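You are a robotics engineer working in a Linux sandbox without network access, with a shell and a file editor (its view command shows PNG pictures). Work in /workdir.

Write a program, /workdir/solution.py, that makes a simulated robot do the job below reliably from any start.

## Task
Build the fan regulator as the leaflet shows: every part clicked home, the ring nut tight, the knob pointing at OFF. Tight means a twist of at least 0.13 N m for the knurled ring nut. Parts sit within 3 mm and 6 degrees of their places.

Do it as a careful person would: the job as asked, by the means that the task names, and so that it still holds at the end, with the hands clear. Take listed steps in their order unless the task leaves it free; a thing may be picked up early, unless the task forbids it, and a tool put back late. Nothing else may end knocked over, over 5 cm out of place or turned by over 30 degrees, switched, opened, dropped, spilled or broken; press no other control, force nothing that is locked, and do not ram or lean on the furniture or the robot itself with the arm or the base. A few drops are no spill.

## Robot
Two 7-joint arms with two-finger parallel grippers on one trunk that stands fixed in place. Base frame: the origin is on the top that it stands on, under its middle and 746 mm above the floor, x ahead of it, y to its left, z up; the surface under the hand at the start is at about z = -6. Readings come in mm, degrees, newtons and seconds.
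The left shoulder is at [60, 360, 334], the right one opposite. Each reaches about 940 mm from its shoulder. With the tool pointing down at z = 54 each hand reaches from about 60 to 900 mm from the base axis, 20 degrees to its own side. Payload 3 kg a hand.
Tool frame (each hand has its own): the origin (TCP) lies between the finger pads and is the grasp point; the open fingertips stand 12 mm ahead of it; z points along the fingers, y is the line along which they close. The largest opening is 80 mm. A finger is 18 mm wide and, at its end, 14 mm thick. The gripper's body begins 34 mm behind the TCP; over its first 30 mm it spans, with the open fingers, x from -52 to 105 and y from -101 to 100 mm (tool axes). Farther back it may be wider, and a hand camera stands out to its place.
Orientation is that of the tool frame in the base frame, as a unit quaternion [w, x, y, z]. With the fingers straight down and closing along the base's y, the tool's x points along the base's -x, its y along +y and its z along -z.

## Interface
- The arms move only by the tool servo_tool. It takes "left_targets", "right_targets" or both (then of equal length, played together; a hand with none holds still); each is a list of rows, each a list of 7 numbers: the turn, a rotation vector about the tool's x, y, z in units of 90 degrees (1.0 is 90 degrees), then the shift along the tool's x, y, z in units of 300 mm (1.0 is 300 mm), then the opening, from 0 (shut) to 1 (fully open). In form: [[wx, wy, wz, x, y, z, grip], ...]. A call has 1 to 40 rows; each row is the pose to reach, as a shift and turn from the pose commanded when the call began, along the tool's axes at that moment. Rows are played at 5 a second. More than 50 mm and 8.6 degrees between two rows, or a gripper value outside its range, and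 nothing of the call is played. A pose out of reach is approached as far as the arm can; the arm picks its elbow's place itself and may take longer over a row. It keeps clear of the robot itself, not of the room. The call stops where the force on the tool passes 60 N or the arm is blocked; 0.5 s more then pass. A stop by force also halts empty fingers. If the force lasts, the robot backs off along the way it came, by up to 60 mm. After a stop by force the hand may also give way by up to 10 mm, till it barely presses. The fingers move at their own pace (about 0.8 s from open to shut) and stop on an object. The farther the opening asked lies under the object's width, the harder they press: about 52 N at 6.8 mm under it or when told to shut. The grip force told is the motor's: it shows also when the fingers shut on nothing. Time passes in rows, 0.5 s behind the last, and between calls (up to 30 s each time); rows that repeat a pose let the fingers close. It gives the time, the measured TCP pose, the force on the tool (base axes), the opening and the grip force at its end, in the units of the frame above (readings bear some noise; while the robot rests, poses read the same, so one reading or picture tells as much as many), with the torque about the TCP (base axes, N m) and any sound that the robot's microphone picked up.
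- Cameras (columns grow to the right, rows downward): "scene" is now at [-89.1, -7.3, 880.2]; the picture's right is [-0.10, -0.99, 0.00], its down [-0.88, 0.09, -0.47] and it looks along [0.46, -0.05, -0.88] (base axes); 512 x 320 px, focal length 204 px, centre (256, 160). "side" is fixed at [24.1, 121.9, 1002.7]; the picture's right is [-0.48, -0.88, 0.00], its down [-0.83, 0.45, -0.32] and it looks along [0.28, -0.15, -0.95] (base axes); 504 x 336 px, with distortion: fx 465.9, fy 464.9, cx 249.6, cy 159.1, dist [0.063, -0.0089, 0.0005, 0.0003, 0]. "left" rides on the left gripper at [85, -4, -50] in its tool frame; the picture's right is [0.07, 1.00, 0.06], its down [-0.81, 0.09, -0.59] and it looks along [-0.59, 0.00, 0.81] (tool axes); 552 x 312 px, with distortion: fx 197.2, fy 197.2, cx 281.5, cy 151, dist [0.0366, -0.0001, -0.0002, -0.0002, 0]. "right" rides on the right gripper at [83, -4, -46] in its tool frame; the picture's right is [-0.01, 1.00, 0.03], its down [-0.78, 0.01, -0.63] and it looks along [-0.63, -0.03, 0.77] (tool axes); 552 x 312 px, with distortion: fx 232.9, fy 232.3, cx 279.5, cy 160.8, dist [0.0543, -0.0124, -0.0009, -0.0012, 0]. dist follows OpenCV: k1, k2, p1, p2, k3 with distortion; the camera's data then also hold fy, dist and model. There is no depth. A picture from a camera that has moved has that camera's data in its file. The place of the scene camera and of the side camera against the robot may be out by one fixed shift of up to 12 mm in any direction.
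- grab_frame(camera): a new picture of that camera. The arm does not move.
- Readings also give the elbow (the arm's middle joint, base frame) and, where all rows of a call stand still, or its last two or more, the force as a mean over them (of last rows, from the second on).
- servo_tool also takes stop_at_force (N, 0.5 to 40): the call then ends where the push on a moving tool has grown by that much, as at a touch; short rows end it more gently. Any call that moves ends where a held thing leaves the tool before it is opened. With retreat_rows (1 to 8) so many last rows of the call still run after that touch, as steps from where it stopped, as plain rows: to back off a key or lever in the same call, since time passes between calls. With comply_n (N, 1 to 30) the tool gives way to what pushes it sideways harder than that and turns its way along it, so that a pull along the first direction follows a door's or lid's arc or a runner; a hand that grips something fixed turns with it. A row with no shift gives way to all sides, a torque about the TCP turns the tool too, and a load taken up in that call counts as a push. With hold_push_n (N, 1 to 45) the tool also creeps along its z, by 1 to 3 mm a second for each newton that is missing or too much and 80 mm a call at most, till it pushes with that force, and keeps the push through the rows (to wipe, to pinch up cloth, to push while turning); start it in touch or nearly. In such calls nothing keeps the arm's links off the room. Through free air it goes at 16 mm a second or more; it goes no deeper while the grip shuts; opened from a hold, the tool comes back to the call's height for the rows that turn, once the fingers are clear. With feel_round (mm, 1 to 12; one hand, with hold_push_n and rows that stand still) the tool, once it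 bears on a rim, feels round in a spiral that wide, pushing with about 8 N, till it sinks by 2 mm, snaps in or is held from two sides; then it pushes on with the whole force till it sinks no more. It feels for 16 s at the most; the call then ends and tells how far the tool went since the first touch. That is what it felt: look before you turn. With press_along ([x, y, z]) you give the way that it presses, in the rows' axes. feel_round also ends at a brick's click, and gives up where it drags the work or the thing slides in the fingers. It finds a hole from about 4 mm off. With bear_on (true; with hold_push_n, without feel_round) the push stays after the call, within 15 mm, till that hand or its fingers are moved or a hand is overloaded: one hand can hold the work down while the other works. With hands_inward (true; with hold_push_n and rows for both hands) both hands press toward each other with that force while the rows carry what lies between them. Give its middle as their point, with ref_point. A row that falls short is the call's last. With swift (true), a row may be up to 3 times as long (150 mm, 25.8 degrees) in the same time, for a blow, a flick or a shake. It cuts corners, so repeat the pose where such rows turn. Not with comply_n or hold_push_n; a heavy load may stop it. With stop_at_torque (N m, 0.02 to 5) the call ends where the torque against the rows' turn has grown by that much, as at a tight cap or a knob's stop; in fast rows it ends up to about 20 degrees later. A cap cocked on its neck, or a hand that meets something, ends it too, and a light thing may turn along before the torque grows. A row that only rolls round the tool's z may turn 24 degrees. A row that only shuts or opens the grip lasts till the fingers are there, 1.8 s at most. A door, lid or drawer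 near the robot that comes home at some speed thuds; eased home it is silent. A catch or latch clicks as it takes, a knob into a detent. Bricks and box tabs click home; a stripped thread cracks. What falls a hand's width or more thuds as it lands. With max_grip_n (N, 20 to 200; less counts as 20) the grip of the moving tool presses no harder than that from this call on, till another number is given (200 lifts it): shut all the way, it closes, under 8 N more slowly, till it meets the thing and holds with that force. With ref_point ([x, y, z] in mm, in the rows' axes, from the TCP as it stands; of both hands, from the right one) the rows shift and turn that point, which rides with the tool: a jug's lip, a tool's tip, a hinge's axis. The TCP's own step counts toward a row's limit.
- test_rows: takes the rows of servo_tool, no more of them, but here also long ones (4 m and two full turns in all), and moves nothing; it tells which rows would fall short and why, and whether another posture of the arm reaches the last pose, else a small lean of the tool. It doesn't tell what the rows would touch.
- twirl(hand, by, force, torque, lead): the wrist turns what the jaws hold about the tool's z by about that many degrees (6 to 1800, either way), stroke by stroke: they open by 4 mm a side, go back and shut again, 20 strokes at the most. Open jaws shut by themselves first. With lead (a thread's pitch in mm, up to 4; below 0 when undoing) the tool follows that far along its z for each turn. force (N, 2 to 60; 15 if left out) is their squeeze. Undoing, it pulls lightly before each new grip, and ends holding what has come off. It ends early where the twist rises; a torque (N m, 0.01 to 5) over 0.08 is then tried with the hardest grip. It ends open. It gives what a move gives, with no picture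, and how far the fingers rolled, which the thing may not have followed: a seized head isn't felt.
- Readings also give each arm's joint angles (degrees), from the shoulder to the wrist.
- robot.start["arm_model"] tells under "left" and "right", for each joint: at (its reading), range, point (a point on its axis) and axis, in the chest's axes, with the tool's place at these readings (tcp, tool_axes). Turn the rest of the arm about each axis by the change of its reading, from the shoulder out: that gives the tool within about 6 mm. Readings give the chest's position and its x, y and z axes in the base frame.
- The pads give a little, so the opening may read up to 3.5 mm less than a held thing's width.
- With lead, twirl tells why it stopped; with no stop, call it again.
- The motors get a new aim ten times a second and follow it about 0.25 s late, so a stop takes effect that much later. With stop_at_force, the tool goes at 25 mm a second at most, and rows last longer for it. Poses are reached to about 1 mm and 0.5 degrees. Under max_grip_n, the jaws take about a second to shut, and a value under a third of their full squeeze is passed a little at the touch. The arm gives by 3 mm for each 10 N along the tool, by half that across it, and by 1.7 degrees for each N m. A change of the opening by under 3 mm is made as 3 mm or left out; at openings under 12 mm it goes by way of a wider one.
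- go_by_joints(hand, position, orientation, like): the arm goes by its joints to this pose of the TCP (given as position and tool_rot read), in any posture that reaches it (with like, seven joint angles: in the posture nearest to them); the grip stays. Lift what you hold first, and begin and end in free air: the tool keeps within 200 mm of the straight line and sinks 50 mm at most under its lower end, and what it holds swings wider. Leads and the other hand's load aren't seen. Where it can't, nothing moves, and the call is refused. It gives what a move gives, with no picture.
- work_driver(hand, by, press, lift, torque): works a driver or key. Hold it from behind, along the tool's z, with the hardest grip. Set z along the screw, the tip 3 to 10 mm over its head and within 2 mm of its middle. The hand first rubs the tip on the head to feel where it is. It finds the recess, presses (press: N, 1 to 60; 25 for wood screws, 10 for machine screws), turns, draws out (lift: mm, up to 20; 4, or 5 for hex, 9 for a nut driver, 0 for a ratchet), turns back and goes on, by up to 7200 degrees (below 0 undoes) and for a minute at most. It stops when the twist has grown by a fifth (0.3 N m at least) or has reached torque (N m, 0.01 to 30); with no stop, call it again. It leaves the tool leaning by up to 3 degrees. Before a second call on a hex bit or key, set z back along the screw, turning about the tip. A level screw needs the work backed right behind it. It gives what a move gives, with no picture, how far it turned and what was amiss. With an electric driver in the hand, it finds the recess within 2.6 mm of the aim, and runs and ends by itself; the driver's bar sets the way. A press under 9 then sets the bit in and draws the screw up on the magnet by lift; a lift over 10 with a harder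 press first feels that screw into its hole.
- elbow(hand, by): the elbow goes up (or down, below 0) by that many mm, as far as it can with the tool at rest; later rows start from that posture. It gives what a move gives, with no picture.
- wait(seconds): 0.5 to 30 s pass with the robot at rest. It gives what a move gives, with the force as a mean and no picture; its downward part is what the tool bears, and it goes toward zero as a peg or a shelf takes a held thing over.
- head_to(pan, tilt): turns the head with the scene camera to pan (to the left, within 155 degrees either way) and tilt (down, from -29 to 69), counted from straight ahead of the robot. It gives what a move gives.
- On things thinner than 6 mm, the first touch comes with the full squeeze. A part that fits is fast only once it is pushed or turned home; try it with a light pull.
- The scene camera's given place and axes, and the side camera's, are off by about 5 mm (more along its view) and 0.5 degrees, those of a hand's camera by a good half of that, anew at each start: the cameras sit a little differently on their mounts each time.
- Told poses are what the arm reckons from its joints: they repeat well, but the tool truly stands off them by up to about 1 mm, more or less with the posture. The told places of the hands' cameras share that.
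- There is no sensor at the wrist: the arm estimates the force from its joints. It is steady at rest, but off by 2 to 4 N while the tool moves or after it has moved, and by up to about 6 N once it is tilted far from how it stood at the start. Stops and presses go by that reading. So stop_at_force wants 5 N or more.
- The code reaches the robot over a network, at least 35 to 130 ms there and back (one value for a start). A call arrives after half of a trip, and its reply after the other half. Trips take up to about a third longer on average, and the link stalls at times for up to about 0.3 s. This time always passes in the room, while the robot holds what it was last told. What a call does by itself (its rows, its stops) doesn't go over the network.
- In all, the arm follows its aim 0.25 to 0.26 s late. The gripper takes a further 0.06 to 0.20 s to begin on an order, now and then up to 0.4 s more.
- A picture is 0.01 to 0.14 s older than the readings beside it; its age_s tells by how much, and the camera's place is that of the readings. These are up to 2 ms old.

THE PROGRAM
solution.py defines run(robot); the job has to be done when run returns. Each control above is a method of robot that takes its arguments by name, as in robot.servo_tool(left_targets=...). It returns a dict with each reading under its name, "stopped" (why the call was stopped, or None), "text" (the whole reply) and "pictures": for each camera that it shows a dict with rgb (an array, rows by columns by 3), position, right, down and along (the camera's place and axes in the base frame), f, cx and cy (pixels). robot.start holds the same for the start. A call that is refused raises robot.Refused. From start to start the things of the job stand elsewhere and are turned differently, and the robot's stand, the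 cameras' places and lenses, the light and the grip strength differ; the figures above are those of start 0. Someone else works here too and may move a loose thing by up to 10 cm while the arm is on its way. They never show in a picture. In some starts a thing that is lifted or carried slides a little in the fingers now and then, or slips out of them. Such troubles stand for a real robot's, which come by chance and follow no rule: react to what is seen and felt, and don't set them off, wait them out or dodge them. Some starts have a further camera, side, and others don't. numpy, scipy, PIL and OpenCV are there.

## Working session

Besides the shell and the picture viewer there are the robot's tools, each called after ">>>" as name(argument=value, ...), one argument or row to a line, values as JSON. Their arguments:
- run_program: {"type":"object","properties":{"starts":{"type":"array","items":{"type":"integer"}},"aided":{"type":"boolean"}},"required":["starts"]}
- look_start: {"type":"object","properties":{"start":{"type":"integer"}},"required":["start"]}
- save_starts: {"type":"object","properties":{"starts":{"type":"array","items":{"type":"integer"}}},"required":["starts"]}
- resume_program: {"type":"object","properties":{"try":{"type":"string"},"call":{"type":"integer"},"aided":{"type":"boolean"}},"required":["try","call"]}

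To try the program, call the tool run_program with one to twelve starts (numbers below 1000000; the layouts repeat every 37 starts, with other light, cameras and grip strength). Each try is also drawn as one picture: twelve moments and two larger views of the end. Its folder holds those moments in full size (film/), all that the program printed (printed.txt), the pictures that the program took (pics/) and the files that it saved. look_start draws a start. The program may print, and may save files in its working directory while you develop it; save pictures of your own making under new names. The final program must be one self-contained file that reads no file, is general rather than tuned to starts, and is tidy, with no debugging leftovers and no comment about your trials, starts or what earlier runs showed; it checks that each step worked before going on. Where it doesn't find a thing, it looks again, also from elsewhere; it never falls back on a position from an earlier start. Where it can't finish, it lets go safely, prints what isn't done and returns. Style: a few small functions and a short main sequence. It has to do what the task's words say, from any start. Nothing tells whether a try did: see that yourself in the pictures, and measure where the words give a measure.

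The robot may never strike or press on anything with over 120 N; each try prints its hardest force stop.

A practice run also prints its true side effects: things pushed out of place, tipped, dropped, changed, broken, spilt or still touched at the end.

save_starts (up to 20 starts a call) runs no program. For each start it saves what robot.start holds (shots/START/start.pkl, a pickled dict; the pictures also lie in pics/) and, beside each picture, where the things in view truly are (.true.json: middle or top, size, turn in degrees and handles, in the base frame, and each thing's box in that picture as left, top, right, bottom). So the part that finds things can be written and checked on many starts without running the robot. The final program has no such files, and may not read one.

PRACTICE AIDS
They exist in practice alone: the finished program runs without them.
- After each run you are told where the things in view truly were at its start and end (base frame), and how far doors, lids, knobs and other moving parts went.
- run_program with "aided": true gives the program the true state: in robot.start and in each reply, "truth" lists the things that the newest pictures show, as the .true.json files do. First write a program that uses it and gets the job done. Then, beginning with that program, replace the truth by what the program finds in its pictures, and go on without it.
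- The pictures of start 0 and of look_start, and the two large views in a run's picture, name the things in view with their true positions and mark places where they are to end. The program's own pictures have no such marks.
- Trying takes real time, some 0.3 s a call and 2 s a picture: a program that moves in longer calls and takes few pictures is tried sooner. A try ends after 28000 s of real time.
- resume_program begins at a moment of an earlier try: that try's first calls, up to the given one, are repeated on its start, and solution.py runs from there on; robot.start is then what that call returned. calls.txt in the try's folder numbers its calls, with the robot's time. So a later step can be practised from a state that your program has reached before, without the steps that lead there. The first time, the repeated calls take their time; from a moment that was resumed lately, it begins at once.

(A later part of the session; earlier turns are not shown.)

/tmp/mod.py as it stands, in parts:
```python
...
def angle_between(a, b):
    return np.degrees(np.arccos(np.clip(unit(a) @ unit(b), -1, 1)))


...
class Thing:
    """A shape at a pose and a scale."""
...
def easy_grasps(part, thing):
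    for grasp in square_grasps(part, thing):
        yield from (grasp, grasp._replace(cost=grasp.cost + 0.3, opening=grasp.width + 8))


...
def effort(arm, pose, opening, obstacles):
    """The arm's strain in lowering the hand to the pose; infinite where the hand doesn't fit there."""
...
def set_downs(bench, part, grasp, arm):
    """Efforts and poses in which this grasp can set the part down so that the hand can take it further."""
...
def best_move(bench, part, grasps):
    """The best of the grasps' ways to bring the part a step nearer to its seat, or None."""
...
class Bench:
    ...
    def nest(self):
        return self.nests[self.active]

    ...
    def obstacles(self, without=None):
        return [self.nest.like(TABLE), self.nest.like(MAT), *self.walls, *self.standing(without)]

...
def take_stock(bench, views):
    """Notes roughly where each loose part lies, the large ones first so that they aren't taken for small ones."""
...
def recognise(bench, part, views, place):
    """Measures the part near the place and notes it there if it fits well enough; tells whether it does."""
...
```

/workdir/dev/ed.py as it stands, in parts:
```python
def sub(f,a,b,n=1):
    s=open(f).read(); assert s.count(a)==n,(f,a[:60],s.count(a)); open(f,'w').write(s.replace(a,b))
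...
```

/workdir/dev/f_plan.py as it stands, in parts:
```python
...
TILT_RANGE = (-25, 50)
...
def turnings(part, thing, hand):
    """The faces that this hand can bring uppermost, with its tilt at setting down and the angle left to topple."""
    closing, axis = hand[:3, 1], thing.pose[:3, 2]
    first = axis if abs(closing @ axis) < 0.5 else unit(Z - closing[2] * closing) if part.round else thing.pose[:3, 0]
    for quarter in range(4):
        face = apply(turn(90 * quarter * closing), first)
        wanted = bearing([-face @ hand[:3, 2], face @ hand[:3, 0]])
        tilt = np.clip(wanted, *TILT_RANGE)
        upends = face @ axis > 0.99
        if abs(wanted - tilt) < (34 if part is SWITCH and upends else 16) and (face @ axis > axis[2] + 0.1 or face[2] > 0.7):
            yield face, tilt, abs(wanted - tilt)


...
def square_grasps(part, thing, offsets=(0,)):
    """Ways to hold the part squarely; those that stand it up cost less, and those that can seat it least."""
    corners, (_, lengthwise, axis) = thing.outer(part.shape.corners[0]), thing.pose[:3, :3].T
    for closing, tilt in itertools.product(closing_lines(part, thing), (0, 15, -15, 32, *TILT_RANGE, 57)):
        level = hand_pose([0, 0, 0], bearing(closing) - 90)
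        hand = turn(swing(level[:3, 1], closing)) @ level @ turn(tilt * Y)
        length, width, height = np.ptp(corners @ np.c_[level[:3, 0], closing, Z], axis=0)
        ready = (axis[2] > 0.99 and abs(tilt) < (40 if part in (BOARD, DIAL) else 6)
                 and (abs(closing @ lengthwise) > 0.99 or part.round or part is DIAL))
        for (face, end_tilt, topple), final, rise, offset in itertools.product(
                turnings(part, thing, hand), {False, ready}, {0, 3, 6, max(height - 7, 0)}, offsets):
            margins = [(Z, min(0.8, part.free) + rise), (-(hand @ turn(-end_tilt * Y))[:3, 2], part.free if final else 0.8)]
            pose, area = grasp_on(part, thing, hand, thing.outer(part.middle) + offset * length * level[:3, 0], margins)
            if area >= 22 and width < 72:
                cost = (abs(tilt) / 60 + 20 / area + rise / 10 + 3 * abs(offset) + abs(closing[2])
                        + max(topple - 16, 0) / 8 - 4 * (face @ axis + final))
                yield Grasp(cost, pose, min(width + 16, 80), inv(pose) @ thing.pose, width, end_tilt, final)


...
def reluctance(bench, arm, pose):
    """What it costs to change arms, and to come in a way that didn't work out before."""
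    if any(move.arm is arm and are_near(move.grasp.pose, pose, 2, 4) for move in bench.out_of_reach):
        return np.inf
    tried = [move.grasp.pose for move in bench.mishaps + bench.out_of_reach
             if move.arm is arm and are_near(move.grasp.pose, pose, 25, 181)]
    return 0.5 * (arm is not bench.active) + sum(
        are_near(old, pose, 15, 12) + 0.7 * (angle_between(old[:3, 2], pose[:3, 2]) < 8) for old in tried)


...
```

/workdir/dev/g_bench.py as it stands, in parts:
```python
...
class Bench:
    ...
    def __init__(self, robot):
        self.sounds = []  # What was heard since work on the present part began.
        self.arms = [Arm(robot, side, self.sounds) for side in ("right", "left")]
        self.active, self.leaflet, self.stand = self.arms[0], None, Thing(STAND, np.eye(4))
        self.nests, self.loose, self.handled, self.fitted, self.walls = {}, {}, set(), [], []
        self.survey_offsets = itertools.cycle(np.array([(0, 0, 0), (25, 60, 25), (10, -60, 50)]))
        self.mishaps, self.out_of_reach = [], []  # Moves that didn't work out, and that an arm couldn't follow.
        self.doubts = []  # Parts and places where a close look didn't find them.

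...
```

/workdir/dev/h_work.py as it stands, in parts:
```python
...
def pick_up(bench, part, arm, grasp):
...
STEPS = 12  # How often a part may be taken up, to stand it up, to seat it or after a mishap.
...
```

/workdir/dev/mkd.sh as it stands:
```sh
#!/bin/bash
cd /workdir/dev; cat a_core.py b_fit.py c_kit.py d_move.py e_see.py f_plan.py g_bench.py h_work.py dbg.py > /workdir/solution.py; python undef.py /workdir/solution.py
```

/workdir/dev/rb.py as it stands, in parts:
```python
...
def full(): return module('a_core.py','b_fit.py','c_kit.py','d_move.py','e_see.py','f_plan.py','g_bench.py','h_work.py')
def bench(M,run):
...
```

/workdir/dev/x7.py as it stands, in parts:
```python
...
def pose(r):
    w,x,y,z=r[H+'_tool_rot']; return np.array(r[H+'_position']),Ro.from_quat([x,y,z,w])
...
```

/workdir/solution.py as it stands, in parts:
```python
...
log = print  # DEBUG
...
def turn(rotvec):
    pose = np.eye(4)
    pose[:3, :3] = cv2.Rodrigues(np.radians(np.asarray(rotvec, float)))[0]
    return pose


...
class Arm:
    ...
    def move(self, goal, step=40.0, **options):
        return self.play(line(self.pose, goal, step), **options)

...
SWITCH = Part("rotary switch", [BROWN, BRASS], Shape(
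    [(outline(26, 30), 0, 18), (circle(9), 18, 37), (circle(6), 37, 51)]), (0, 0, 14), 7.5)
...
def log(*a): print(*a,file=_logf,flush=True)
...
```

```bash
cd /workdir/dev && cat h_work.py dbg.py only.py
```

```text
# ---------------------------------------------------------------- picking up and setting down

def recognise(bench, part, views, place):
    """Measures the part near the place and notes it there if it fits well enough; tells whether it does."""
    sights = bench.sights(views)
    thing, quality = measure(part, sights, bench, place)
    log(" locate", [s.view.arm.side[0] + str(s.view.index) for s in sights][::2], "q%.2f a%.2f" % (quality, agreement(part, thing, sights, bench.screens(part)) if thing else 0), versus(part, thing))  # DEBUG
    least = max(0.36 - 0.04 * sum(doubted is part for doubted, _ in bench.doubts), 0.2)
    least += np.clip(bench.nest.like(MAT).distance(place) - 90, 0, 30) / 120
    if part is TERMINAL and bench.nest.distance(place) < 20:  # It has the board's colour.
        least = 0.5
    if quality < least or agreement(part, thing, sights, bench.screens(part)) < -0.2:
        return False
    if part is NUT and thing.pose[2, 2] < 0:
        thing = thing.at(thing.frame(2 * part.middle) @ FLIPS[1])
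    rim = thing.outer(part.shape.edges[:, :3])
    gap = (rim[:, 2] - bench.floor(rim)).min()
    bench.loose[part] = thing.at(shift(-gap * Z) @ thing.pose) if abs(gap) < 2.5 else thing
    return True


def locate(bench, part):
    """Measures the part from close by, if it can with the arm that is likely to take it."""
    place, rough = bench.loose[part].outer(part.middle), best_move(bench, part, easy_grasps)
    bench.use(rough.arm if rough else bench.active)
    if not recognise(bench, part, look_around(bench, bench.arms, place), place):
        bench.doubts.append((part, place))
        raise Failed(f"the {part.name} is not where it seemed to be")


def look_again(bench, part):
    """Looks for a part that was lost: in its seat if it may have dropped there, then all over the table."""
    seat = bench.seated(part).outer(part.middle)
    views = look_around(bench, [bench.active], seat)
    follow_nest(bench, views)
    if not (part in bench.handled and recognise(bench, part, views, seat)):
        take_stock(bench, views + survey(bench))
    if part not in bench.loose:
        raise Failed(f"the {part.name} is not in sight")


def lower(arm, pose, tolerance):
    """Moves straight to the pose and stops at a touch, which may come early by the tolerance."""
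    if not arm.move(pose, 8, stop_at_force=8) and arm.is_at(pose, 4, 4):
        arm.settle(pose)
    if not arm.is_at(pose, tolerance, 4):
        log("   lower stopped", arm.position - pose[:3, 3], arm.force, arm.reply["stopped"], arm.look().index)  # DEBUG
        raise Failed("the hand met something on its way down")


def rise(bench, arm):
    arm.move(raised(arm.pose, bench.above(arm, arm.pose)[2, 3]), 15)


def check_grip(arm, grasp):
    if not -4.5 < arm.width - grasp.width < (2 if grasp.final else 12):
        raise Failed(f"the hand holds {arm.width:.0f} mm instead of {grasp.width:.0f} mm")


def reach_for(bench, part):
    """Brings a hand over the part for the best move that its arm can follow; gives that move, or None."""
    bench.out_of_reach.clear()
    for _ in range(15):
        move = best_move(bench, part, easy_grasps) or best_move(bench, part, awkward_grasps)
        if not move or bench.go_above(move.arm, move.grasp.pose, move.grasp.opening):
            return move
        bench.out_of_reach.append(move)
    return None


def drag(bench, part):
    """Draws a part that the jaws can't get round into the open."""
    for _, arm, pose, way in sorted(drags(bench, part), key=lambda option: -option[0])[:15]:
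        if bench.go_above(arm, pose, 0):
            lower(arm, shift(5 * Z) @ pose, 6)
            arm.move(shift(-5 * Z) @ pose, 2.5, stop_at_force=6)
            log(" DRAG", arm.side, way, arm.position - pose[:3, 3], arm.force, arm.look().index)  # DEBUG
            arm.move(shift(-1.5 * Z) @ arm.pose)
            arm.move(shift(way) @ arm.pose, 5, stop_at_force=20)
            log("  dragged", arm.position - pose[:3, 3], arm.force, arm.look().index, brief(tru(part)))  # DEBUG
            bench.loose[part] = bench.loose[part].at(shift(way) @ bench.loose[part].pose)
            return rise(bench, arm)
    raise Failed(f"no way to take the {part.name} was found")


def pick_up(bench, part, arm, grasp):
    lower(arm, grasp.pose, 3)
    arm.set_opening(0)
    bench.handled.add(part)
    held = inv(arm.pose) @ grasp.pose @ grasp.held
    arm.load = bench.loose[part].at(placed(grasp.held, [held[0, 3], grasp.held[1, 3], held[2, 3]]))
    log(" picked", arm.side, "tilt %.0f->%.0f cost %.1f" % (angle_between(arm.pose[:3, 2], -Z), grasp.tilt, grasp.cost), "FINAL" * int(grasp.final), "w %.1f/%.1f" % (arm.width, grasp.width), "t%d" % arm.reply["t"], "call", arm.robot.n)  # DEBUG
    check_grip(arm, grasp)


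def let_go(bench, arm):
    arm.set_opening(arm.width + 9)
    arm.load = None
    rise(bench, arm)


def carry(bench, arm, poses):
    """Lifts the load and takes it to above the first of the hand's poses that it can reach; gives that pose."""
    rise(bench, arm)
    for pose in itertools.islice(poses, 12):
        if bench.go_above(arm, pose, arm.opening):
            return pose
    raise Failed("the part can't be carried there")


def put_down(bench, part, arm, poses):
    """Sets the held part down with the hand at one of these poses; again and more firmly if it clings to a pad."""
    pose, load = carry(bench, arm, poses), arm.load
    for depth in (0, 3, 3, 3):
        lower(arm, shift(-depth * Z) @ pose, 14)
        bench.loose[part] = load.at(arm.pose @ load.pose)
        if norm(arm.position - pose[:3, 3]) > 1 or arm.width < 3 or depth: log("  put down", "CLINGS" * bool(depth), arm.position - pose[:3, 3], arm.force, arm.width)  # DEBUG
        let_go(bench, arm)
        arm.set_opening(0)
        if arm.width < 3:
            break
    arm.set_opening(80)


def stage(bench, part, move):
    """Sets the held part down in the open, turned as the move has it."""
    targets = itertools.chain([move.target], (pose for _, pose in set_downs(bench, part, move.grasp, move.arm)))
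    put_down(bench, part, move.arm, (target @ inv(move.arm.load.pose) for target in targets))


def recover(bench, part, move):
    """Empties the hand after a mishap: the part goes back where it lay, or else down where it is."""
    arm = bench.active
    try:
        arm.set_opening(arm.opening)
        if arm.load and arm.width > 3 and not bench.clicked and not arm.is_at(move.grasp.pose, 5, 181):
            put_down(bench, part, arm, [move.grasp.pose])
    except Failed:
        arm.move(shift((bench.floor(arm.position) - arm.position[2]) * Z) @ arm.pose, 8, stop_at_force=8)
    if arm.load:
        let_go(bench, arm)
    rise(bench, arm)


# ---------------------------------------------------------------- seating

# Where a part is offered, from the middle of its seat outward, till it goes in.
OFFERS = np.vstack([np.zeros((2, 2)), circle(2.2)[[0, 6, 2, 8, 4, 10]], np.zeros(2), circle(4.4)])


def refit(thing, views, slack, others=()):
    """The thing fitted where it should be, or farther off if it fits clearly better there; and how well."""
    near, far = (fit(thing, views, slack, (*first, 3, 2, 1.5, 1.5), others) for first in [(), (14, 7)])
    refit.debug = "q%.2f/%.2f" % (near[1], far[1])  # DEBUG
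    return far if far[1] > near[1] + 0.1 else near


def follow_load(arm, part, view):
    """Measures how far the part has slid down in the fingers."""
    in_hand = copy.copy(view)
    in_hand.tool = np.eye(4)
    load, quality = refit(arm.load, [in_hand], [0.3, 0.1, 3, 0.3, 3, 4] if part is KNOB else [0.1, 0.1, 3, 0.2, 0.3, 0.2])
    log("  load", view.index, refit.debug, load.outer(part.middle) - arm.load.outer(part.middle), rotvec_of(load.pose @ inv(arm.load.pose)).round(1), versus(part, load.at(view.tool @ load.pose)))  # DEBUG
    if quality < 0.3:
        raise Failed(f"the {part.name} has slipped")
    arm.load = load


def follow_nest(bench, views, least=0.0):
    """Corrects the nest's place by the largest part on it, if that has moved by at least so much."""
    if not views:
        return
    hosts = [bench.seated(part) for part in (COVER, BOARD) if part in bench.fitted] + [bench.nest]
    host, load = hosts[0], bench.active.load
    others = [thing for thing in bench.built() if thing.corners()[:, 2].max() > host.corners()[:, 2].max()]
    found, quality = refit(host, views, [3, 3, 1, 0, 0, 1], others + ([load.at(views[0].tool @ load.pose)] if load else []))
    found = placed(found.pose, [*found.position[:2], host.position[2]])
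    log("  host", len(views), refit.debug, (found[:2, 3] - host.position[:2]).round(1), rotvec_of(found @ inv(host.pose))[2:].round(1))  # DEBUG
    if quality > 0.45 and not are_near(found, host.pose, least, least):
        bench.nests = {arm: nest.at(found @ inv(host.pose) @ nest.pose) for arm, nest in bench.nests.items()}


def insert(bench, part, move):
    """Lowers the part into its seat, or the nut to just over its thread.

    Where the part lands on the rim, it is lifted and offered a little aside.
    """
    def hand(*offset):
        return bench.nest.pose @ shift(*offset) @ seat @ inv(arm.load.pose)

    arm, seat, height, rim = move.arm, inv(bench.nest.pose) @ move.target, part.lead, 3.8
    carry(bench, arm, [hand(0, 0, 0)])
    check_grip(arm, move.grasp)
    view = arm.look()
    follow_load(arm, part, view)
    follow_nest(bench, [view], least=1.5)
    for x, y in OFFERS:
        lower(arm, hand(x, y, height), 4)
        arm.move(hand(x, y, 13.5 if part is NUT else -8), 2.5, stop_at_force=6)
        check_grip(arm, move.grasp)
        height = arm.position[2] - hand(0, 0, 0)[2, 3]
        log("  touch", (inv(bench.nest.pose) @ arm.pose @ arm.load.pose - seat)[:3, 3].round(1), arm.force, *bench.sounds, arm.look().index, versus(part, bench.seated(part)))  # DEBUG
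        if bench.clicked or height < (16.5 if part is NUT else rim - 1.5):
            return
        arm.move(shift(3 * Z) @ arm.pose)
        rim, height = np.clip(height, rim, 5), height + 2.5
    raise Failed(f"the {part.name} does not go into its seat")


def press(arm, force):
    """Pushes down till something clicks or the force is reached, then eases off."""
    clicks = arm.sounds.count("snap")
    trace = []  # DEBUG
    for _ in range(14):
        if arm.sounds.count("snap") > clicks or arm.force[2] > force or arm.move(shift(-2.5 * Z) @ arm.pose, 1.5):
            break
        trace.append("%.1f/%.0f" % (arm.position[2], arm.force[2]))  # DEBUG
    for _ in range(4):
        if arm.force[2] > 7:
            arm.move(shift(0.3 * (arm.force[2] - 3) * Z) @ arm.pose, 2)
    log("  press", *trace[:1], *trace[-2:], *arm.sounds or ["NO CLICK"])  # DEBUG


def press_with_fingertips(bench, part):
    """Presses on the part's top: on the switch by its shaft, on the board and the cover from beside the switch."""
    arm, top = bench.active, bench.seated(part).outer(part.shape.high[2] * Z if part is SWITCH else 2 * part.middle)
    arm.opening = 0 if part.small else 34
    log("  FINGERTIPS", part.name)  # DEBUG
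    poses = [hand_pose(top, bearing(bench.nest.pose[:3, 0]) + yaw) for yaw in (0, 180)]
    pose = carry(bench, arm, sorted(poses, key=arm.strain))
    lower(arm, shift(20 * Z) @ pose, 3)
    arm.move(pose, 2.5, stop_at_force=6)
    press(arm, 52)
    rise(bench, arm)


def mend(bench):
    """After something was heard to pop loose, presses on each fitted part that can still be reached."""
    hidden = {COVER: set(PARTS[:PARTS.index(COVER)]) - {SWITCH}, DIAL: {COVER}, NUT: {NUT}, KNOB: {SWITCH}}
    bench.sounds.clear()
    for part in bench.fitted:
        if not any(part in hidden.get(other, ()) for other in bench.fitted):
            press_with_fingertips(bench, part)


def screw_on(bench, arm):
    """Lets the nut settle on its thread and turns it down till it withstands about twice the twist asked for."""
    axis, lead, stops, rolled = arm.position.copy(), 1.5 * arm.load.scale, 0, 0
    lowest = (bench.seated(NUT).pose @ inv(arm.load.pose))[2, 3] + 0.8
    first = min(axis[2], lowest + 8)
    while rolled < 6000:
        axis[2] = max(first - lead * rolled / 360, lowest)
        arm.set_opening(NUT.size[0] + 10)
        arm.raise_elbow()
        lower(arm, hand_pose(axis, bearing(-arm.pose[:3, 0])), 5)
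        reply = arm.call("twirl", hand=arm.side, by=300, force=30, torque=0.25, lead=lead)
        log("  twirl", reply.get("fingers rolled"), (reply["stopped"] or "")[-30:], arm.position - axis, arm.force, arm.joints[2], *arm.sounds, arm.look().index, brief(tru(NUT)))  # DEBUG
        stops = stops + 1 if "torque asked for" in (reply["stopped"] or "") else 0
        if stops > 1 and reply["fingers rolled"] < 90:
            return True
        rolled += max(reply.get("fingers rolled", 0), 40)
    return False


def inspect(bench, part):
    """Measures the nest and the part on it from several sides; gives the part's pose against its seat."""
    views = look_around(bench, [bench.active], bench.seated(part).outer(2 * part.middle))
    if not views:
        raise Failed(f"the {part.name} can't be seen")
    if part not in (BOARD, COVER):
        follow_nest(bench, views)
    found, quality = refit(bench.loose[part], views, [1, 1, 3, 2, 2, 5], bench.built())
    if part is KNOB:
        found, quality = refined(part, found, views, bench.built())
    log("  inspect", views[0].index, refit.debug, (found.position - bench.seated(part).position).round(1), rotvec_of(inv(bench.nest.pose) @ found.pose).round(1), *bench.sounds, versus(part, found))  # DEBUG
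    bench.loose[part] = found
    return views, quality


def sits_right(bench, part):
    """Whether the part was measured in its seat and pointing the right way."""
    off = inv(bench.seated(part).pose) @ bench.loose[part].pose
    yaw = 0 if part is NUT else min(abs(bearing((off @ spin)[:3, 0])) for spin in part.ways_round)
    return norm(off[:3, 3]) < 2.5 and angle_between(off[:3, 2], Z) < 3.5 and yaw < 3


def confirm(bench, part, fast):
    """Looks whether the part is in its seat, presses it home if it isn't fast yet, and notes it as fitted."""
    views, quality = inspect(bench, part)
    seated = quality > 0.3 and sits_right(bench, part) or bench.clicked and part not in (DIAL, NUT, KNOB)
    if seated and not fast and part is not NUT:
        press_with_fingertips(bench, part)
        fast = "snap" in bench.sounds
    if seated and fast:
        del bench.loose[part]
        bench.fitted.append(part)
        if part in (BOARD, COVER):
            follow_nest(bench, views)
        if "pop" in bench.sounds:
            mend(bench)
    log("  FITTED" if part in bench.fitted else "  NOT FITTED", "seated" if seated else "UNSEATED")  # DEBUG


def mount(bench, part, move):
    """Seats the held part and makes it fast. A nut or knob that is on the shaft already is only turned."""
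    arm = move.arm
    if part.round and norm(bench.nest.inner(bench.loose[part].position)[:2]) < 3:
        arm.play(arm.sweep(arm.pose, placed(move.target @ inv(arm.load.pose), arm.position)))
    else:
        insert(bench, part, move)
    if part is NUT:
        fast = screw_on(bench, arm)
    else:
        press(arm, 0 if bench.clicked else 20 if part is DIAL else 46)
        fast = bench.clicked or part is DIAL
    bench.loose[part] = bench.seated(part)
    let_go(bench, arm)
    confirm(bench, part, fast)


# ---------------------------------------------------------------- the job

STEPS = 12  # How often a part may be taken up, to stand it up, to seat it or after a mishap.


def advance(bench, part):
    """Finds the part and takes it one step nearer to its seat."""
    move, lost = None, part not in bench.loose
    try:
        if lost:
            look_again(bench, part)
        locate(bench, part)
        if lost and part not in (DIAL, NUT) and sits_right(bench, part):
            confirm(bench, part, bench.clicked)
        elif move := reach_for(bench, part):
            pick_up(bench, part, move.arm, move.grasp)
            (mount if move.grasp.final else stage)(bench, part, move)
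        else:
            drag(bench, part)
    except Failed as failure:
        print(f"Looking again: {failure}.")
        log(" FAILED", failure, "t%d" % bench.active.reply["t"], "call", bench.active.robot.n, *bench.sounds)  # DEBUG
        recover(bench, part, move)
        bench.mishaps += [move] if move else []
        bench.loose.pop(part, None)


def build(bench):
    for arm in bench.arms:
        lifted = raised(arm.pose, 320)
        arm.play(through(arm.pose, [lifted, shift(min(540 - lifted[0, 3], 0) * X) @ lifted]))
        park(bench, arm)
    take_stock(bench, find_bench(bench))
    for part in PARTS:
        TAG[0] = part.name; log(part.name, "t%d" % bench.active.reply["t"], "call", bench.active.robot.n)  # DEBUG
        bench.sounds.clear()
        for _ in range(STEPS):
            if part not in bench.fitted:
                advance(bench, part)
        if part not in bench.fitted and KEEP_GOING: log("GAVE UP", part.name); continue  # DEBUG
        if part not in bench.fitted:
            raise Failed(f"the {part.name} could not be fitted")


def run(robot):
    bench = Bench(robot)
    try:
        build(bench)
    except Failed as failure:
        print(f"Stopped: {failure}. Not fitted:", ", ".join(part.name for part in PARTS if part not in bench.fitted))
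    with contextlib.suppress(Failed):
        park(bench, bench.active)


import pickle,time,traceback,os
np.set_printoptions(suppress=True,linewidth=200,precision=2)
LOG=[]; TAG=['']; TRUTH={}
_logf=open('log.txt','w')
def log(*a): print(*a,file=_logf,flush=True)
def _look(arm):
    r=arm.robot.grab_frame(camera=arm.side); p=dict(r['pictures'][arm.side])
    if r.get('heard'): log('HEARD IN LOOK',r['heard'])
    v=View(p,camera_pose(p)@inv(arm.told_mount),arm); v.index=len(LOG); v.truth=r.get('truth')
    TRUTH.update({t['name']:t for t in v.truth or []})
    LOG.append(dict(tag=TAG[0],side=arm.side,pic=p,tool=v.tool,width=arm.width,told=arm.told_mount,mount=arm.mount,truth=r.get('truth'),q=arm.joints,t=arm.reply['t']))
    return v
Arm.look=_look
def dump(): pickle.dump(LOG,open('shots.pkl','wb'))
TNAME={'cover':'regulator cover','ring nut':'knurled ring nut','knob':'regulator knob'}
def tru(part): return TRUTH.get(TNAME.get(part.name,part.name))
def brief(t): return t and [t[k] for k in ('centre','yaw','tilt','foot_top_z')]
def versus(part,thing):
    t=tru(part)
    if not thing: return 'none'
    c=thing.outer(part.shape.high[2]/2*Z); tilt=angle_between(thing.pose[:3,2],Z)
    if not t: return '@%s tilt %.0f'%(c.round(1),tilt)
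    return 'err %s tilt %.0f/%d'%((c-t['centre']).round(1),tilt,t['tilt'])+(' yaw %.0f'%wrap(bearing(thing.pose[:3,0])-t['yaw']) if tilt<10 else '')
class Spy:
    def __init__(s,robot): s._r=robot; s.start=robot.start; s.Refused=robot.Refused; s.n=0; s.f=open('spy.txt','w')
    def __getattr__(s,name):
        def call(**kw):
            s.n+=1; r=getattr(s._r,name)(**kw)
            side=kw.get('hand') or ('left' if 'left_targets' in kw else 'right')
            if name not in ('grab_frame','test_rows'):
                extra={k:v for k,v in r.items() if not k.startswith(('left','right','chest','head')) and k not in ('text','pictures','truth','t','stopped')}
                print(s.n,'t%.0f'%r['t'],name,side[0],{k:(len(v) if 'targets' in k else v) for k,v in kw.items() if k!='hand'},*[r[side+k] for k in ('_position','_contact_force','_moment','_width','_grip_force')],np.round(r[side+'_joint angles']).astype(int).tolist(),r['stopped'] or '',extra or '',file=s.f,flush=True)
            return r
        return call
KEEP_GOING=False
run2=globals().get('run')
def run(robot):
    TRUTH.update({t['name']:t for t in robot.start.get('truth') or []}); t0=time.time()
    try: run2(Spy(robot))
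    except Exception: log(traceback.format_exc()); print('EXC')
    finally: dump(); log('real %.0f cpu %.0f pics %d'%(time.time()-t0,time.process_time(),len(LOG)))
def build(bench):
    for arm in bench.arms:
        lifted = raised(arm.pose, 320)
        arm.play(through(arm.pose, [lifted, shift(min(540 - lifted[0, 3], 0) * X) @ lifted]))
        park(bench, arm)
    take_stock(bench, find_bench(bench))
    TAG[0]=ONLY.name
    for _ in range(5): advance(bench,ONLY)
def mount(*a):
    log("FINAL GRASP"); raise SystemError
```

```bash
cd /workdir/dev && mkdir -p old/v45 && cp a_core.py b_fit.py c_kit.py d_move.py e_see.py f_plan.py g_bench.py h_work.py old/v45/ && cat ed.py && cat lg.sh ev.sh && ./lg.sh 045_start25 200 | grep -vE " short |ELBOW| stock " | head -60
```

```text
def sub(f,a,b,n=1):
    s=open(f).read(); assert s.count(a)==n,(f,a[:60],s.count(a)); open(f,'w').write(s.replace(a,b))
def between(f,a,b,new):
    s=open(f).read(); assert s.count(a)==1,(f,a,s.count(a)); i=s.index(a); j=s.index(b,i+1) if b else len(s); open(f,'w').write(s[:i]+new+s[j:])
#!/bin/bash
cat /workdir/runs/$1*/log.txt | grep -v -E "^True|options" | sed 's/\.0\([],]\)/\1/g; s/  */ /g; s/; the commanded pose[a-z ]*//; s/\[ /[/g' | cut -c1-${2:-260}
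#!/bin/bash
for d in /workdir/runs/$1*; do echo "== $(basename $d)"; grep -E "stopped|PARK BY|DRAG|FINGERTIPS|pop|thud|crack|GAVE|NOT FITTED|FAILED|Trace|CLINGS|missed|refused" $d/log.txt | sed 's/\.0\([],]\)/\1/g; s/  */ /g; s/; the commanded pose[a-z ]*//; s/\[ /[/g' | cut -c1-170 | head -${2:-14}; done
mat q0.54 [335.88 13.54 12.98] leaflet q0.52 [587.93 67.98 173.52] [[589, 66, 132], -91, 0, [-1, 264]]
calibrated left 10 q0.65 [336.92 12.17 10.54] 0.942 [-2.54 -0. 2.37] [[337, 12, 20], -89, 0, [10, 29]]
calibrated right 10 q0.66 [336.84 11.79 10.42] 0.945 [2.39 -0.52 -3.42] [[337, 12, 20], -89, 0, [10, 29]]
leaflet [589.24 66.42 170.94]
circuit board t140 call 90
 locate ['r20', 'r22'] q0.79 a0.90 err [-0. 0.1 0.4] tilt 0/0 yaw 0
 untwist right [32. -13. -16. 69. -4. 123. 14.] 
 picked left tilt 15->15 cost -7.4 FINAL w 44.4/45.4 t205 call 111
 load 23 q0.74/0.74 [-0.23 -0.07 -0.51] [0.1 0.2 -0.1] err [-0.5 0.5 0.5] tilt 0/1 yaw -0
 host 1 q0.58/0.58 [0.1 -0.1] [0.1]
 touch [-0.3 0.2 6.8] [0.3 -0.1 -3.1] 24 err [-0.1 1.2 -6.3] tilt 0/0 yaw 0
 touch [0.1 -0.1 2. ] [0.9 1.8 -1.7] 25 err [-0.1 1.2 -1.3] tilt 0/0 yaw 0
 press 37.8/3 37.0/35 36.2/38 snap
 inspect 26 q0.90/0.90 [0.4 -0.8 -0.2] [-0.2 -0. -0. ] snap err [0.3 0.4 -0.5] tilt 0/0 yaw 0
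 host 3 q0.89/0.89 [0.4 -0.8] [-0.]
 FITTED seated
rotary switch t252 call 144
 locate ['r29', 'r31'] q0.50 a0.98 err [-0.3 0.3 -0.2] tilt 107/107
 picked right tilt 25->50 cost -0.9 w 28.4/28.3 t293 call 167
 locate ['r32', 'r34'] q0.45 a1.00 err [0.3 -0.1 -0.3] tilt 106/107
 picked right tilt 25->50 cost -1.6 w 28.4/28.3 t341 call 193
 locate ['r35', 'r37'] q0.49 a0.98 err [0.2 0.2 0.1] tilt 107/107
 picked right tilt 25->50 cost -1.4 w 28.6/28.3 t393 call 219
 locate ['r38', 'r40'] q0.48 a0.99 err [-0.3 0.2 -0.5] tilt 107/107
 picked right tilt 25->50 cost -1.5 w 28.4/28.3 t441 call 246
 locate ['r41', 'r43'] q0.51 a0.98 err [0.2 0.5 -0.1] tilt 107/107
 picked right tilt 25->50 cost -1.5 w 28.4/28.3 t490 call 269
 locate ['r44', 'r46'] q0.48 a0.99 err [0.2 -0.1 -0.4] tilt 107/107
 picked right tilt 25->50 cost -1.5 w 28.4/28.3 t535 call 294
 locate ['r47', 'r49'] q0.47 a0.98 err [-0.2 -0.4 0. ] tilt 107/107
 picked right tilt 25->50 cost -1.5 w 28.4/28.3 t586 call 319
 locate ['r50', 'r52'] q0.47 a0.99 err [-0.4 0.4 -0.3] tilt 107/107
 picked right tilt 25->50 cost -1.6 w 28.4/28.3 t637 call 349
 put down [-0.72 -0.78 0.11] [-1.4 -0.7 1.1] 28.4
 locate ['r53', 'r55'] q0.34 a0.94 err [2.4 -0.5 2.4] tilt 90/107
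 FAILED the rotary switch is not where it seemed to be t675 call 371
 host 3 q0.86/0.86 [-0.1 0.1] [0.]
 locate ['r56', 'r58'] q0.22 a-1.00 err [54.5 20.1 27.8] tilt 0/107 yaw -61
 untwist right [40. -14. -22. 69. -6. 123. 16.] 
 locate ['r67', 'r69'] q0.56 a0.93 err [-0.3 0.2 -0.4] tilt 107/107
 picked right tilt 25->50 cost -1.6 w 28.4/28.3 t811 call 447
 locate ['r70', 'r72'] q0.47 a1.00 err [0.1 0.4 -0.4] tilt 107/107
 picked right tilt 25->50 cost -1.5 w 28.4/28.3 t855 call 471
 locate ['r73', 'r75'] q0.50 a0.98 err [-0.5 0.1 0.1] tilt 107/107
 picked right tilt 25->50 cost -1.5 w 28.4/28.3 t906 call 497
 put down [0.61 -0.24 1. ] [-3.5 -1.2 2. ] 28.4
GAVE UP rotary switch
small capacitor t924 call 509
 locate ['r76', 'r78'] q0.81 a0.66 err [-0.1 -0.2 -0.4] tilt 90/90
 picked right tilt 0->0 cost 1.3 w 18.9/14.2 t951 call 523
 locate ['r79', 'r81'] q0.89 a0.83 err [-0.4 0.1 0.2] tilt 90/90
 picked right tilt 25->50 cost -3.0 w 15.8/16.6 t996 call 549
 locate ['r82', 'r84'] q0.77 a0.92 err [0.1 -0.1 -0.2] tilt 0/0 yaw -180
 picked right tilt 0->0 cost -7.6 FINAL w 16.1/16.6 t1043 call 573
 load 85 q0.70/0.70 [-0.01 -0.02 0.62] [-0. 0.1 -0. ] err [0. -0.1 -0.5] tilt 0/1 yaw -179
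 host 1 q0.87/0.87 [-0. 0.2] [-0.1]
 touch [-0.1 -0. -0.1] [-1.4 -0.2 -0.1] snap 86 err [0.6 0.5 -0.3] tilt 0/0 yaw -180
 press 43.7/7 43.7/7 snap
 host 3 q0.85/0.85 [-0.1 0.1] [-0.1]
 inspect 87 q0.73/0.73 [-0. 0. -0.3] [0.1 0.2 -0.4] snap err [0.4 -0.5 -0.6] tilt 0/0 yaw 180
```

```bash
cd /workdir/dev && cat > e4.py <<'EOF'
from ed import *
sub('f_plan.py','''        tilt = np.clip(wanted, *TILT_RANGE)
        upends = face @ axis > 0.99
        if abs(wanted - tilt) < (34 if part is SWITCH and upends else 16) and (face @ axis > axis[2] + 0.1 or face[2] > 0.7):
            yield face, tilt, abs(wanted - tilt)
''','''        tilt, leeway = np.clip(wanted, *TILT_RANGE), 16
        if part is SWITCH and face @ axis > 0.99:  # It may lean on its shaft, and then has farther to turn.
            tilt, leeway = np.clip(wanted - 20, tilt, 66), 26
        if abs(wanted - tilt) < leeway and (face @ axis > axis[2] + 0.1 or face[2] > 0.7):
            yield face, tilt, abs(wanted - tilt)
''')
sub('f_plan.py','''            margins = [(Z, min(0.8, part.free) + rise), (-(hand @ turn(-end_tilt * Y))[:3, 2], part.free if final else 0.8)]
''','''            free = part.free if final else max(0.8, 1.25 * (end_tilt - TILT_RANGE[1]))
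            margins = [(Z, min(0.8, part.free) + rise), (-(hand @ turn(-end_tilt * Y))[:3, 2], free)]
''')
sub('f_plan.py','''                        + max(topple - 16, 0) / 8 - 4 * (face @ axis + final))''','''                        + max(topple - 16, 0) / 8 + max(end_tilt - TILT_RANGE[1], 0) / 20 - 4 * (face @ axis + final))''')
sub('f_plan.py','''    tried = [move.grasp.pose for move in bench.mishaps + bench.out_of_reach''','''    tried = [move.grasp.pose for move in bench.tried + bench.out_of_reach''')
sub('f_plan.py','''and to come in a way that didn't work out before."""''','''and to come in a way that was tried on this part before."""''')
sub('g_bench.py','''        self.mishaps, self.out_of_reach = [], []  # Moves that didn't work out, and that an arm couldn't follow.''','''        self.tried, self.out_of_reach = [], []  # Moves made with the present part, and that an arm couldn't follow.''')
sub('h_work.py','''            pick_up(bench, part, move.arm, move.grasp)
''','''            bench.tried.append(move)
            pick_up(bench, part, move.arm, move.grasp)
''')
sub('h_work.py','''        bench.mishaps += [move] if move else []
''','')
sub('h_work.py','''        bench.sounds.clear()
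        for _ in range(STEPS):''','''        bench.sounds.clear()
        bench.tried.clear()
        for _ in range(STEPS):''')
EOF
python e4.py && cat > only2.py <<'EOF'
_mount=mount
def mount(bench,part,move):
    if part is SWITCH: log("FINAL GRASP"); raise SystemError
    _mount(bench,part,move)
EOF
./mkd.sh && cat only2.py >> ../solution.py; cat rb.py; cat p8.py
```

```text
unused __getattr__
unused os
"""Rebuild the bench of a run offline from its logged pictures."""
from util import *
import tru as TR, sys, os, time
TN={'cover':'regulator cover','ring nut':'knurled ring nut','knob':'regulator knob'}
def full(): return module('a_core.py','b_fit.py','c_kit.py','d_move.py','e_see.py','f_plan.py','g_bench.py','h_work.py')
def bench(M,run):
    S=load(run); n=int(run.split('start')[1])%37
    B=M.Bench(types.SimpleNamespace(start=TR.start(n))); arms={a.side:a for a in B.arms}
    V=[]; T={}
    for i,s in enumerate(S):
        a=arms[s['side']]; a.told_mount=s['told']; a.width=s['width']; v=M.View(s['pic'],s['tool'],a); v.tag=s['tag']; v.index=i; v.truth=s.get('truth')
        T={**T,**{t['name']:t for t in v.truth or []}}; v.T=T; V.append(v)
    pre=[v for v in V if v.tag=='']; survey=[v for v in pre if v.camera[2,3]>270]
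    f=f'/tmp/rb_{run}.pkl'
    if not os.path.exists(f):
        for a in B.arms: a.mount=a.told_mount
        mat,_=M.find_mat(survey); out={}
        for a in B.arms:
            N,q=M.fit(mat.like(M.NEST),[v for v in pre if v.arm is a],[5,5,5,0,0,2,0.03,5,3,5,0.4,0.4,0.4],(16,8,5,3,2,1.5,1.5)); out[a.side]=(a.mount,N.pose,N.scale)
        out['leaflet']=M.find_leaflet(survey,N)[0].pose; pickle.dump(out,open(f,'wb'))
    out=pickle.load(open(f,'rb'))
    for a in B.arms: a.mount,P,s=out[a.side]; B.nests[a]=M.Thing(M.NEST,P,s); a.width=80
    B.leaflet=M.Thing(M.LEAFLET,out['leaflet'])
    return V,survey,B
from p1 import *
import re,collections
for n in (4,15):
    D=pickle.load(open(f'../runs/018_start{n}/reach.pkl','rb')); C=collections.Counter(re.sub(r'[\d.-]+','#',d[4].split('(')[1].split(';')[0]) if 'short' in d[4] else d[4][:40] for d in D); print(C.most_common(6))
    F=[];ok=[]
    for side,g,op,d,t,m,mount in D:
        dist=lambda P:norm(P[:,:2]-[60,-360],axis=1).min()
        F.append([dist(np.vstack([f.outer(FINGER_POINTS) for f in fingers(g,op)])),dist(apply(g,box_points([-24,-103,-60],[24,103,-32],12))),dist(apply(g,box_points([-34,-103,-100],[34,103,-70],30))),dist(apply(g,box_points([-52.5,-20,-80],[-24,20,-45],12))),dist(apply(g,BODY_POINTS[-60:])),dist(apply(g@mount,CAMERA_POINTS)),op]); ok.append('short' not in t)
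    F=np.array(F); ok=np.array(ok); k=F[:,:6].argmin(1); d=F[:,:6].min(1)
    for i,nm in enumerate('finger body upper bump wrist cam'.split()):
        s=k==i; o=np.argsort(d[s]); print(nm,' '.join('%d%s'%(a,'Y' if b else '') for a,b in zip(d[s][o],ok[s][o])))
```

```bash
cd /workdir/dev && export OMP_NUM_THREADS=1 && cat > p9.py <<'EOF'
from rb import *
M=full(); V,sv,B=bench(M,'045_start25'); B.walls=[M.Thing(M.WALLS,B.nest.pose)]
M.log=lambda *a:None; M.versus=lambda *a:''
M.take_stock(B,sv); B.loose.pop(M.BOARD); B.fitted.append(M.BOARD)
for ids in [(29,30,31),(32,33,34),(35,36,37)]:
    c=np.array(V[ids[0]].T['rotary switch']['centre'],float)
    print(M.recognise(B,M.SWITCH,[V[i] for i in ids],c))
    G=sorted(M.easy_grasps(M.SWITCH,B.loose[M.SWITCH]),key=lambda g:g.cost)
    for g in G[:12]: print('  %.2f pick %.0f end %.0f'%(g.cost,M.angle_between(g.pose[:3,2],-M.Z),g.tilt),g.pose[:3,3].round(1), [M.effort(a,g.pose,g.opening,B.obstacles()) for a in B.arms], len(list(M.set_downs(B,M.SWITCH,g,B.arms[0]))))
    m=M.best_move(B,M.SWITCH,M.easy_grasps); print(m.arm.side,m.grasp.cost,m.grasp.tilt)
EOF
python p9.py
```

```text
True
  -2.13 pick 25 end 62 [305.8 274.8  29. ] [np.float64(0.0), np.float64(0.12565305815345287)] 5
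  -1.86 pick 57 end -25 [293.  279.4  26.4] [inf, inf] 6
  -1.83 pick 25 end 62 [305.8 274.8  29. ] [np.float64(0.0), np.float64(0.12565305815345287)] 5
  -1.83 pick 25 end 62 [305.8 274.8  29. ] [np.float64(0.0), np.float64(0.12565305815345287)] 5
  -1.56 pick 57 end -25 [293.  279.4  26.4] [inf, inf] 6
  -1.56 pick 57 end -25 [293.1 279.3  28.4] [inf, inf] 6
  -1.54 pick 25 end 62 [305.7 274.8  32.5] [np.float64(0.0), np.float64(0.12882557261569794)] 6
  -1.53 pick 25 end 62 [305.8 274.8  29. ] [np.float64(0.0), np.float64(0.12565305815345287)] 5
  -1.26 pick 57 end -25 [293.1 279.3  28.4] [inf, inf] 6
  -1.25 pick 57 end -25 [293.2 279.3  31.3] [inf, inf] 7
  -1.24 pick 25 end 62 [305.7 274.8  32.5] [np.float64(0.0), np.float64(0.12882557261569794)] 6
  -0.95 pick 57 end -25 [293.2 279.3  31.3] [inf, inf] 7
right -2.127329125832742 61.89775459080971
True
  -2.18 pick 25 end 61 [264.3 124.1  28.1] [np.float64(0.7655461784999025), np.float64(0.6092354706114523)] 1
  -1.92 pick 57 end -25 [264.4 137.4  26.3] [inf, inf] 9
  -1.89 pick 25 end 61 [264.3 124.2  29. ] [np.float64(0.7561678659441298), np.float64(0.613710630525693)] 1
  -1.88 pick 25 end 61 [264.3 124.1  28.1] [np.float64(0.7655461784999025), np.float64(0.6092354706114523)] 1
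  -1.62 pick 57 end -25 [264.4 137.4  26.3] [inf, inf] 9
  -1.61 pick 57 end -25 [264.4 136.9  28.5] [inf, inf] 9
  -1.61 pick 25 end 61 [264.3 124.4  32.2] [np.float64(0.7266438612762917), np.float64(0.6299988909800329)] 1
  -1.59 pick 25 end 61 [264.3 124.2  29. ] [np.float64(0.7561678659441298), np.float64(0.613710630525693)] 1
  -1.31 pick 57 end -25 [264.4 136.9  28.5] [inf, inf] 9
  -1.31 pick 57 end -25 [264.4 137.8  31.3] [inf, inf] 9
  -1.31 pick 25 end 61 [264.3 124.4  32.2] [np.float64(0.7266438612762917), np.float64(0.6299988909800329)] 1
  -1.01 pick 57 end -25 [264.4 137.8  31.3] [inf, inf] 9
right -2.176747076857181 61.490304393805715
False
  -2.18 pick 25 end 61 [264.3 124.1  28.1] [np.float64(0.7655461784999025), np.float64(0.6092354706114523)] 1
  -1.92 pick 57 end -25 [264.4 137.4  26.3] [inf, inf] 9
  -1.89 pick 25 end 61 [264.3 124.2  29. ] [np.float64(0.7561678659441298), np.float64(0.613710630525693)] 1
  -1.88 pick 25 end 61 [264.3 124.1  28.1] [np.float64(0.7655461784999025), np.float64(0.6092354706114523)] 1
  -1.62 pick 57 end -25 [264.4 137.4  26.3] [inf, inf] 9
  -1.61 pick 57 end -25 [264.4 136.9  28.5] [inf, inf] 9
  -1.61 pick 25 end 61 [264.3 124.4  32.2] [np.float64(0.7266438612762917), np.float64(0.6299988909800329)] 1
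  -1.59 pick 25 end 61 [264.3 124.2  29. ] [np.float64(0.7561678659441298), np.float64(0.613710630525693)] 1
  -1.31 pick 57 end -25 [264.4 136.9  28.5] [inf, inf] 9
  -1.31 pick 57 end -25 [264.4 137.8  31.3] [inf, inf] 9
  -1.31 pick 25 end 61 [264.3 124.4  32.2] [np.float64(0.7266438612762917), np.float64(0.6299988909800329)] 1
  -1.01 pick 57 end -25 [264.4 137.8  31.3] [inf, inf] 9
right -2.176747076857181 61.490304393805715
```

>>> run_program(
  starts=[25,15,62],
  aided=true,
)

```text
start 25: the program ran to its end; ended at 338 s after 188 calls; force stops 0; side effects: fr switch is still touched; picture: runs/046_start25/film.png
truly, at the start (base frame, mm): dial plate middle [393.0, -255.0, 24.0], turned 25.0 degrees; circuit board middle [369.0, 219.0, 24.0], turned 94.0 degrees; rotary switch middle [302.0, 277.0, 23.0], turned -19.0 degrees; large capacitor middle [217.0, 261.0, 16.0], turned 32.0 degrees; medium capacitor middle [308.0, -276.0, 15.0], turned 150.0 degrees; small capacitor middle [456.0, 172.0, 3.0], turned 65.0 degrees; ceramic resistor middle [182.0, -177.0, 3.0], turned 13.0 degrees; terminal block middle [435.0, -2.0, 15.0], turned 7.0 degrees; regulator cover middle [348.0, -152.0, 27.0], turned 178.0 degrees; knurled ring nut middle [210.0, -337.0, 2.0], turned -20.0 degrees; regulator knob middle [230.0, -59.0, 19.0], turned 132.0 degrees; fan regulator leaflet middle [589.0, 66.0, 132.0], turned -91.0 degrees; yellow link lead middle [305.0, -526.0, 3.0]; regulator base middle [337.0, 12.0, 20.0], turned -89.0 degrees; yellow link plug middle [230.0, -532.0, 4.0], turned 92.0 degrees; regulator kit board middle [327.0, 12.0, 10.0], turned -89.0 degrees
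truly, at the end (base frame, mm): dial plate middle [393.0, -255.0, 24.0], turned 25.0 degrees; circuit board middle [337.0, 11.0, 25.0], turned -89.0 degrees; rotary switch middle [268.0, 162.0, 34.0], turned 29.0 degrees; large capacitor middle [217.0, 261.0, 16.0], turned 31.0 degrees; medium capacitor middle [309.0, -276.0, 15.0], turned 150.0 degrees; small capacitor middle [456.0, 172.0, 3.0], turned 65.0 degrees; ceramic resistor middle [182.0, -177.0, 3.0], turned 13.0 degrees; terminal block middle [435.0, -2.0, 15.0], turned 7.0 degrees; regulator cover middle [348.0, -152.0, 27.0], turned 178.0 degrees; knurled ring nut middle [210.0, -337.0, 2.0], turned -20.0 degrees; regulator knob middle [230.0, -59.0, 19.0], turned 132.0 degrees; regulator kit board middle [327.0, 12.0, 10.0], turned -89.0 degrees; regulator base middle [337.0, 11.0, 20.0], turned -89.0 degrees; fan regulator leaflet middle [589.0, 66.0, 132.0], turned -91.0 degrees; yellow link lead middle [244.0, 553.0, 1.0]
EXC

start 15: the program ran to its end; ended at 343 s after 201 calls; force stops 0; side effects: fr switch is still touched; picture: runs/046_start15/film.png
truly, at the start (base frame, mm): dial plate middle [358.0, -283.0, 18.0], turned 4.0 degrees; circuit board middle [435.0, 181.0, 19.0], turned -88.0 degrees; rotary switch middle [412.0, 333.0, 3.0], turned -7.0 degrees; large capacitor middle [419.0, 276.0, 10.0], turned 139.0 degrees; medium capacitor middle [504.0, -67.0, -2.0], turned -90.0 degrees; small capacitor middle [502.0, 31.0, -3.0], turned -4.0 degrees; ceramic resistor middle [284.0, 43.0, 9.0], turned -153.0 degrees; terminal block middle [263.0, -104.0, 10.0], turned 135.0 degrees; regulator cover middle [341.0, -163.0, 21.0], turned 38.0 degrees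; knurled ring nut middle [183.0, -350.0, -3.0], turned -6.0 degrees; regulator knob middle [231.0, -116.0, 13.0], turned 81.0 degrees; fan regulator leaflet middle [622.0, -44.0, 126.0], turned -102.0 degrees; regulator base middle [364.0, -14.0, 14.0], turned -101.0 degrees; regulator kit board middle [355.0, -12.0, 5.0], turned -101.0 degrees; yellow link lead middle [259.0, -534.0, -4.0]
truly, at the end (base frame, mm): dial plate middle [358.0, -283.0, 18.0], turned 4.0 degrees; circuit board middle [364.0, -14.0, 19.0], turned -101.0 degrees; rotary switch middle [330.0, 238.0, 29.0], turned -90.0 degrees; large capacitor middle [419.0, 276.0, 10.0], turned 139.0 degrees; medium capacitor middle [504.0, -67.0, -2.0], turned -90.0 degrees; small capacitor middle [502.0, 31.0, -3.0], turned -4.0 degrees; ceramic resistor middle [284.0, 43.0, 9.0], turned -153.0 degrees; terminal block middle [263.0, -104.0, 10.0], turned 136.0 degrees; regulator cover middle [341.0, -163.0, 21.0], turned 38.0 degrees; knurled ring nut middle [183.0, -350.0, -3.0], turned -6.0 degrees; regulator knob middle [231.0, -116.0, 13.0], turned 81.0 degrees; regulator kit board middle [355.0, -12.0, 5.0], turned -101.0 degrees; regulator base middle [364.0, -14.0, 14.0], turned -101.0 degrees; yellow link lead middle [359.0, 508.0, -2.0]; fan regulator leaflet middle [622.0, -44.0, 126.0], turned -102.0 degrees
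EXC

start 62: the program ran to its end; ended at 316 s after 179 calls; force stops 0; side effects: fr switch is still touched; picture: runs/046_start62/film.png
truly, at the start (base frame, mm): dial plate middle [393.0, -256.0, 24.0], turned 25.0 degrees; circuit board middle [369.0, 219.0, 24.0], turned 94.0 degrees; rotary switch middle [302.0, 276.0, 23.0], turned -19.0 degrees; large capacitor middle [217.0, 261.0, 16.0], turned 32.0 degrees; medium capacitor middle [308.0, -276.0, 15.0], turned 150.0 degrees; small capacitor middle [456.0, 172.0, 3.0], turned 65.0 degrees; ceramic resistor middle [182.0, -177.0, 3.0], turned 13.0 degrees; terminal block middle [435.0, -2.0, 15.0], turned 7.0 degrees; regulator cover middle [348.0, -152.0, 27.0], turned 178.0 degrees; knurled ring nut middle [209.0, -337.0, 2.0], turned -20.0 degrees; regulator knob middle [230.0, -59.0, 19.0], turned 132.0 degrees; fan regulator leaflet middle [589.0, 66.0, 132.0], turned -91.0 degrees; regulator base middle [337.0, 12.0, 20.0], turned -89.0 degrees; regulator kit board middle [327.0, 12.0, 10.0], turned -89.0 degrees; yellow link lead middle [305.0, -526.0, 3.0]; yellow link plug middle [230.0, -532.0, 4.0], turned 92.0 degrees
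truly, at the end (base frame, mm): dial plate middle [393.0, -256.0, 24.0], turned 25.0 degrees; circuit board middle [337.0, 11.0, 25.0], turned -89.0 degrees; rotary switch middle [264.0, 162.0, 34.0], turned 90.0 degrees; large capacitor middle [217.0, 261.0, 16.0], turned 32.0 degrees; medium capacitor middle [308.0, -276.0, 15.0], turned 150.0 degrees; small capacitor middle [456.0, 172.0, 3.0], turned 65.0 degrees; ceramic resistor middle [182.0, -177.0, 3.0], turned 13.0 degrees; terminal block middle [435.0, -2.0, 15.0], turned 7.0 degrees; regulator cover middle [348.0, -152.0, 27.0], turned 178.0 degrees; knurled ring nut middle [209.0, -337.0, 2.0], turned -20.0 degrees; regulator knob middle [230.0, -59.0, 19.0], turned 132.0 degrees; regulator kit board middle [327.0, 12.0, 10.0], turned -89.0 degrees; regulator base middle [337.0, 11.0, 20.0], turned -89.0 degrees; fan regulator leaflet middle [589.0, 66.0, 132.0], turned -91.0 degrees
EXC
```

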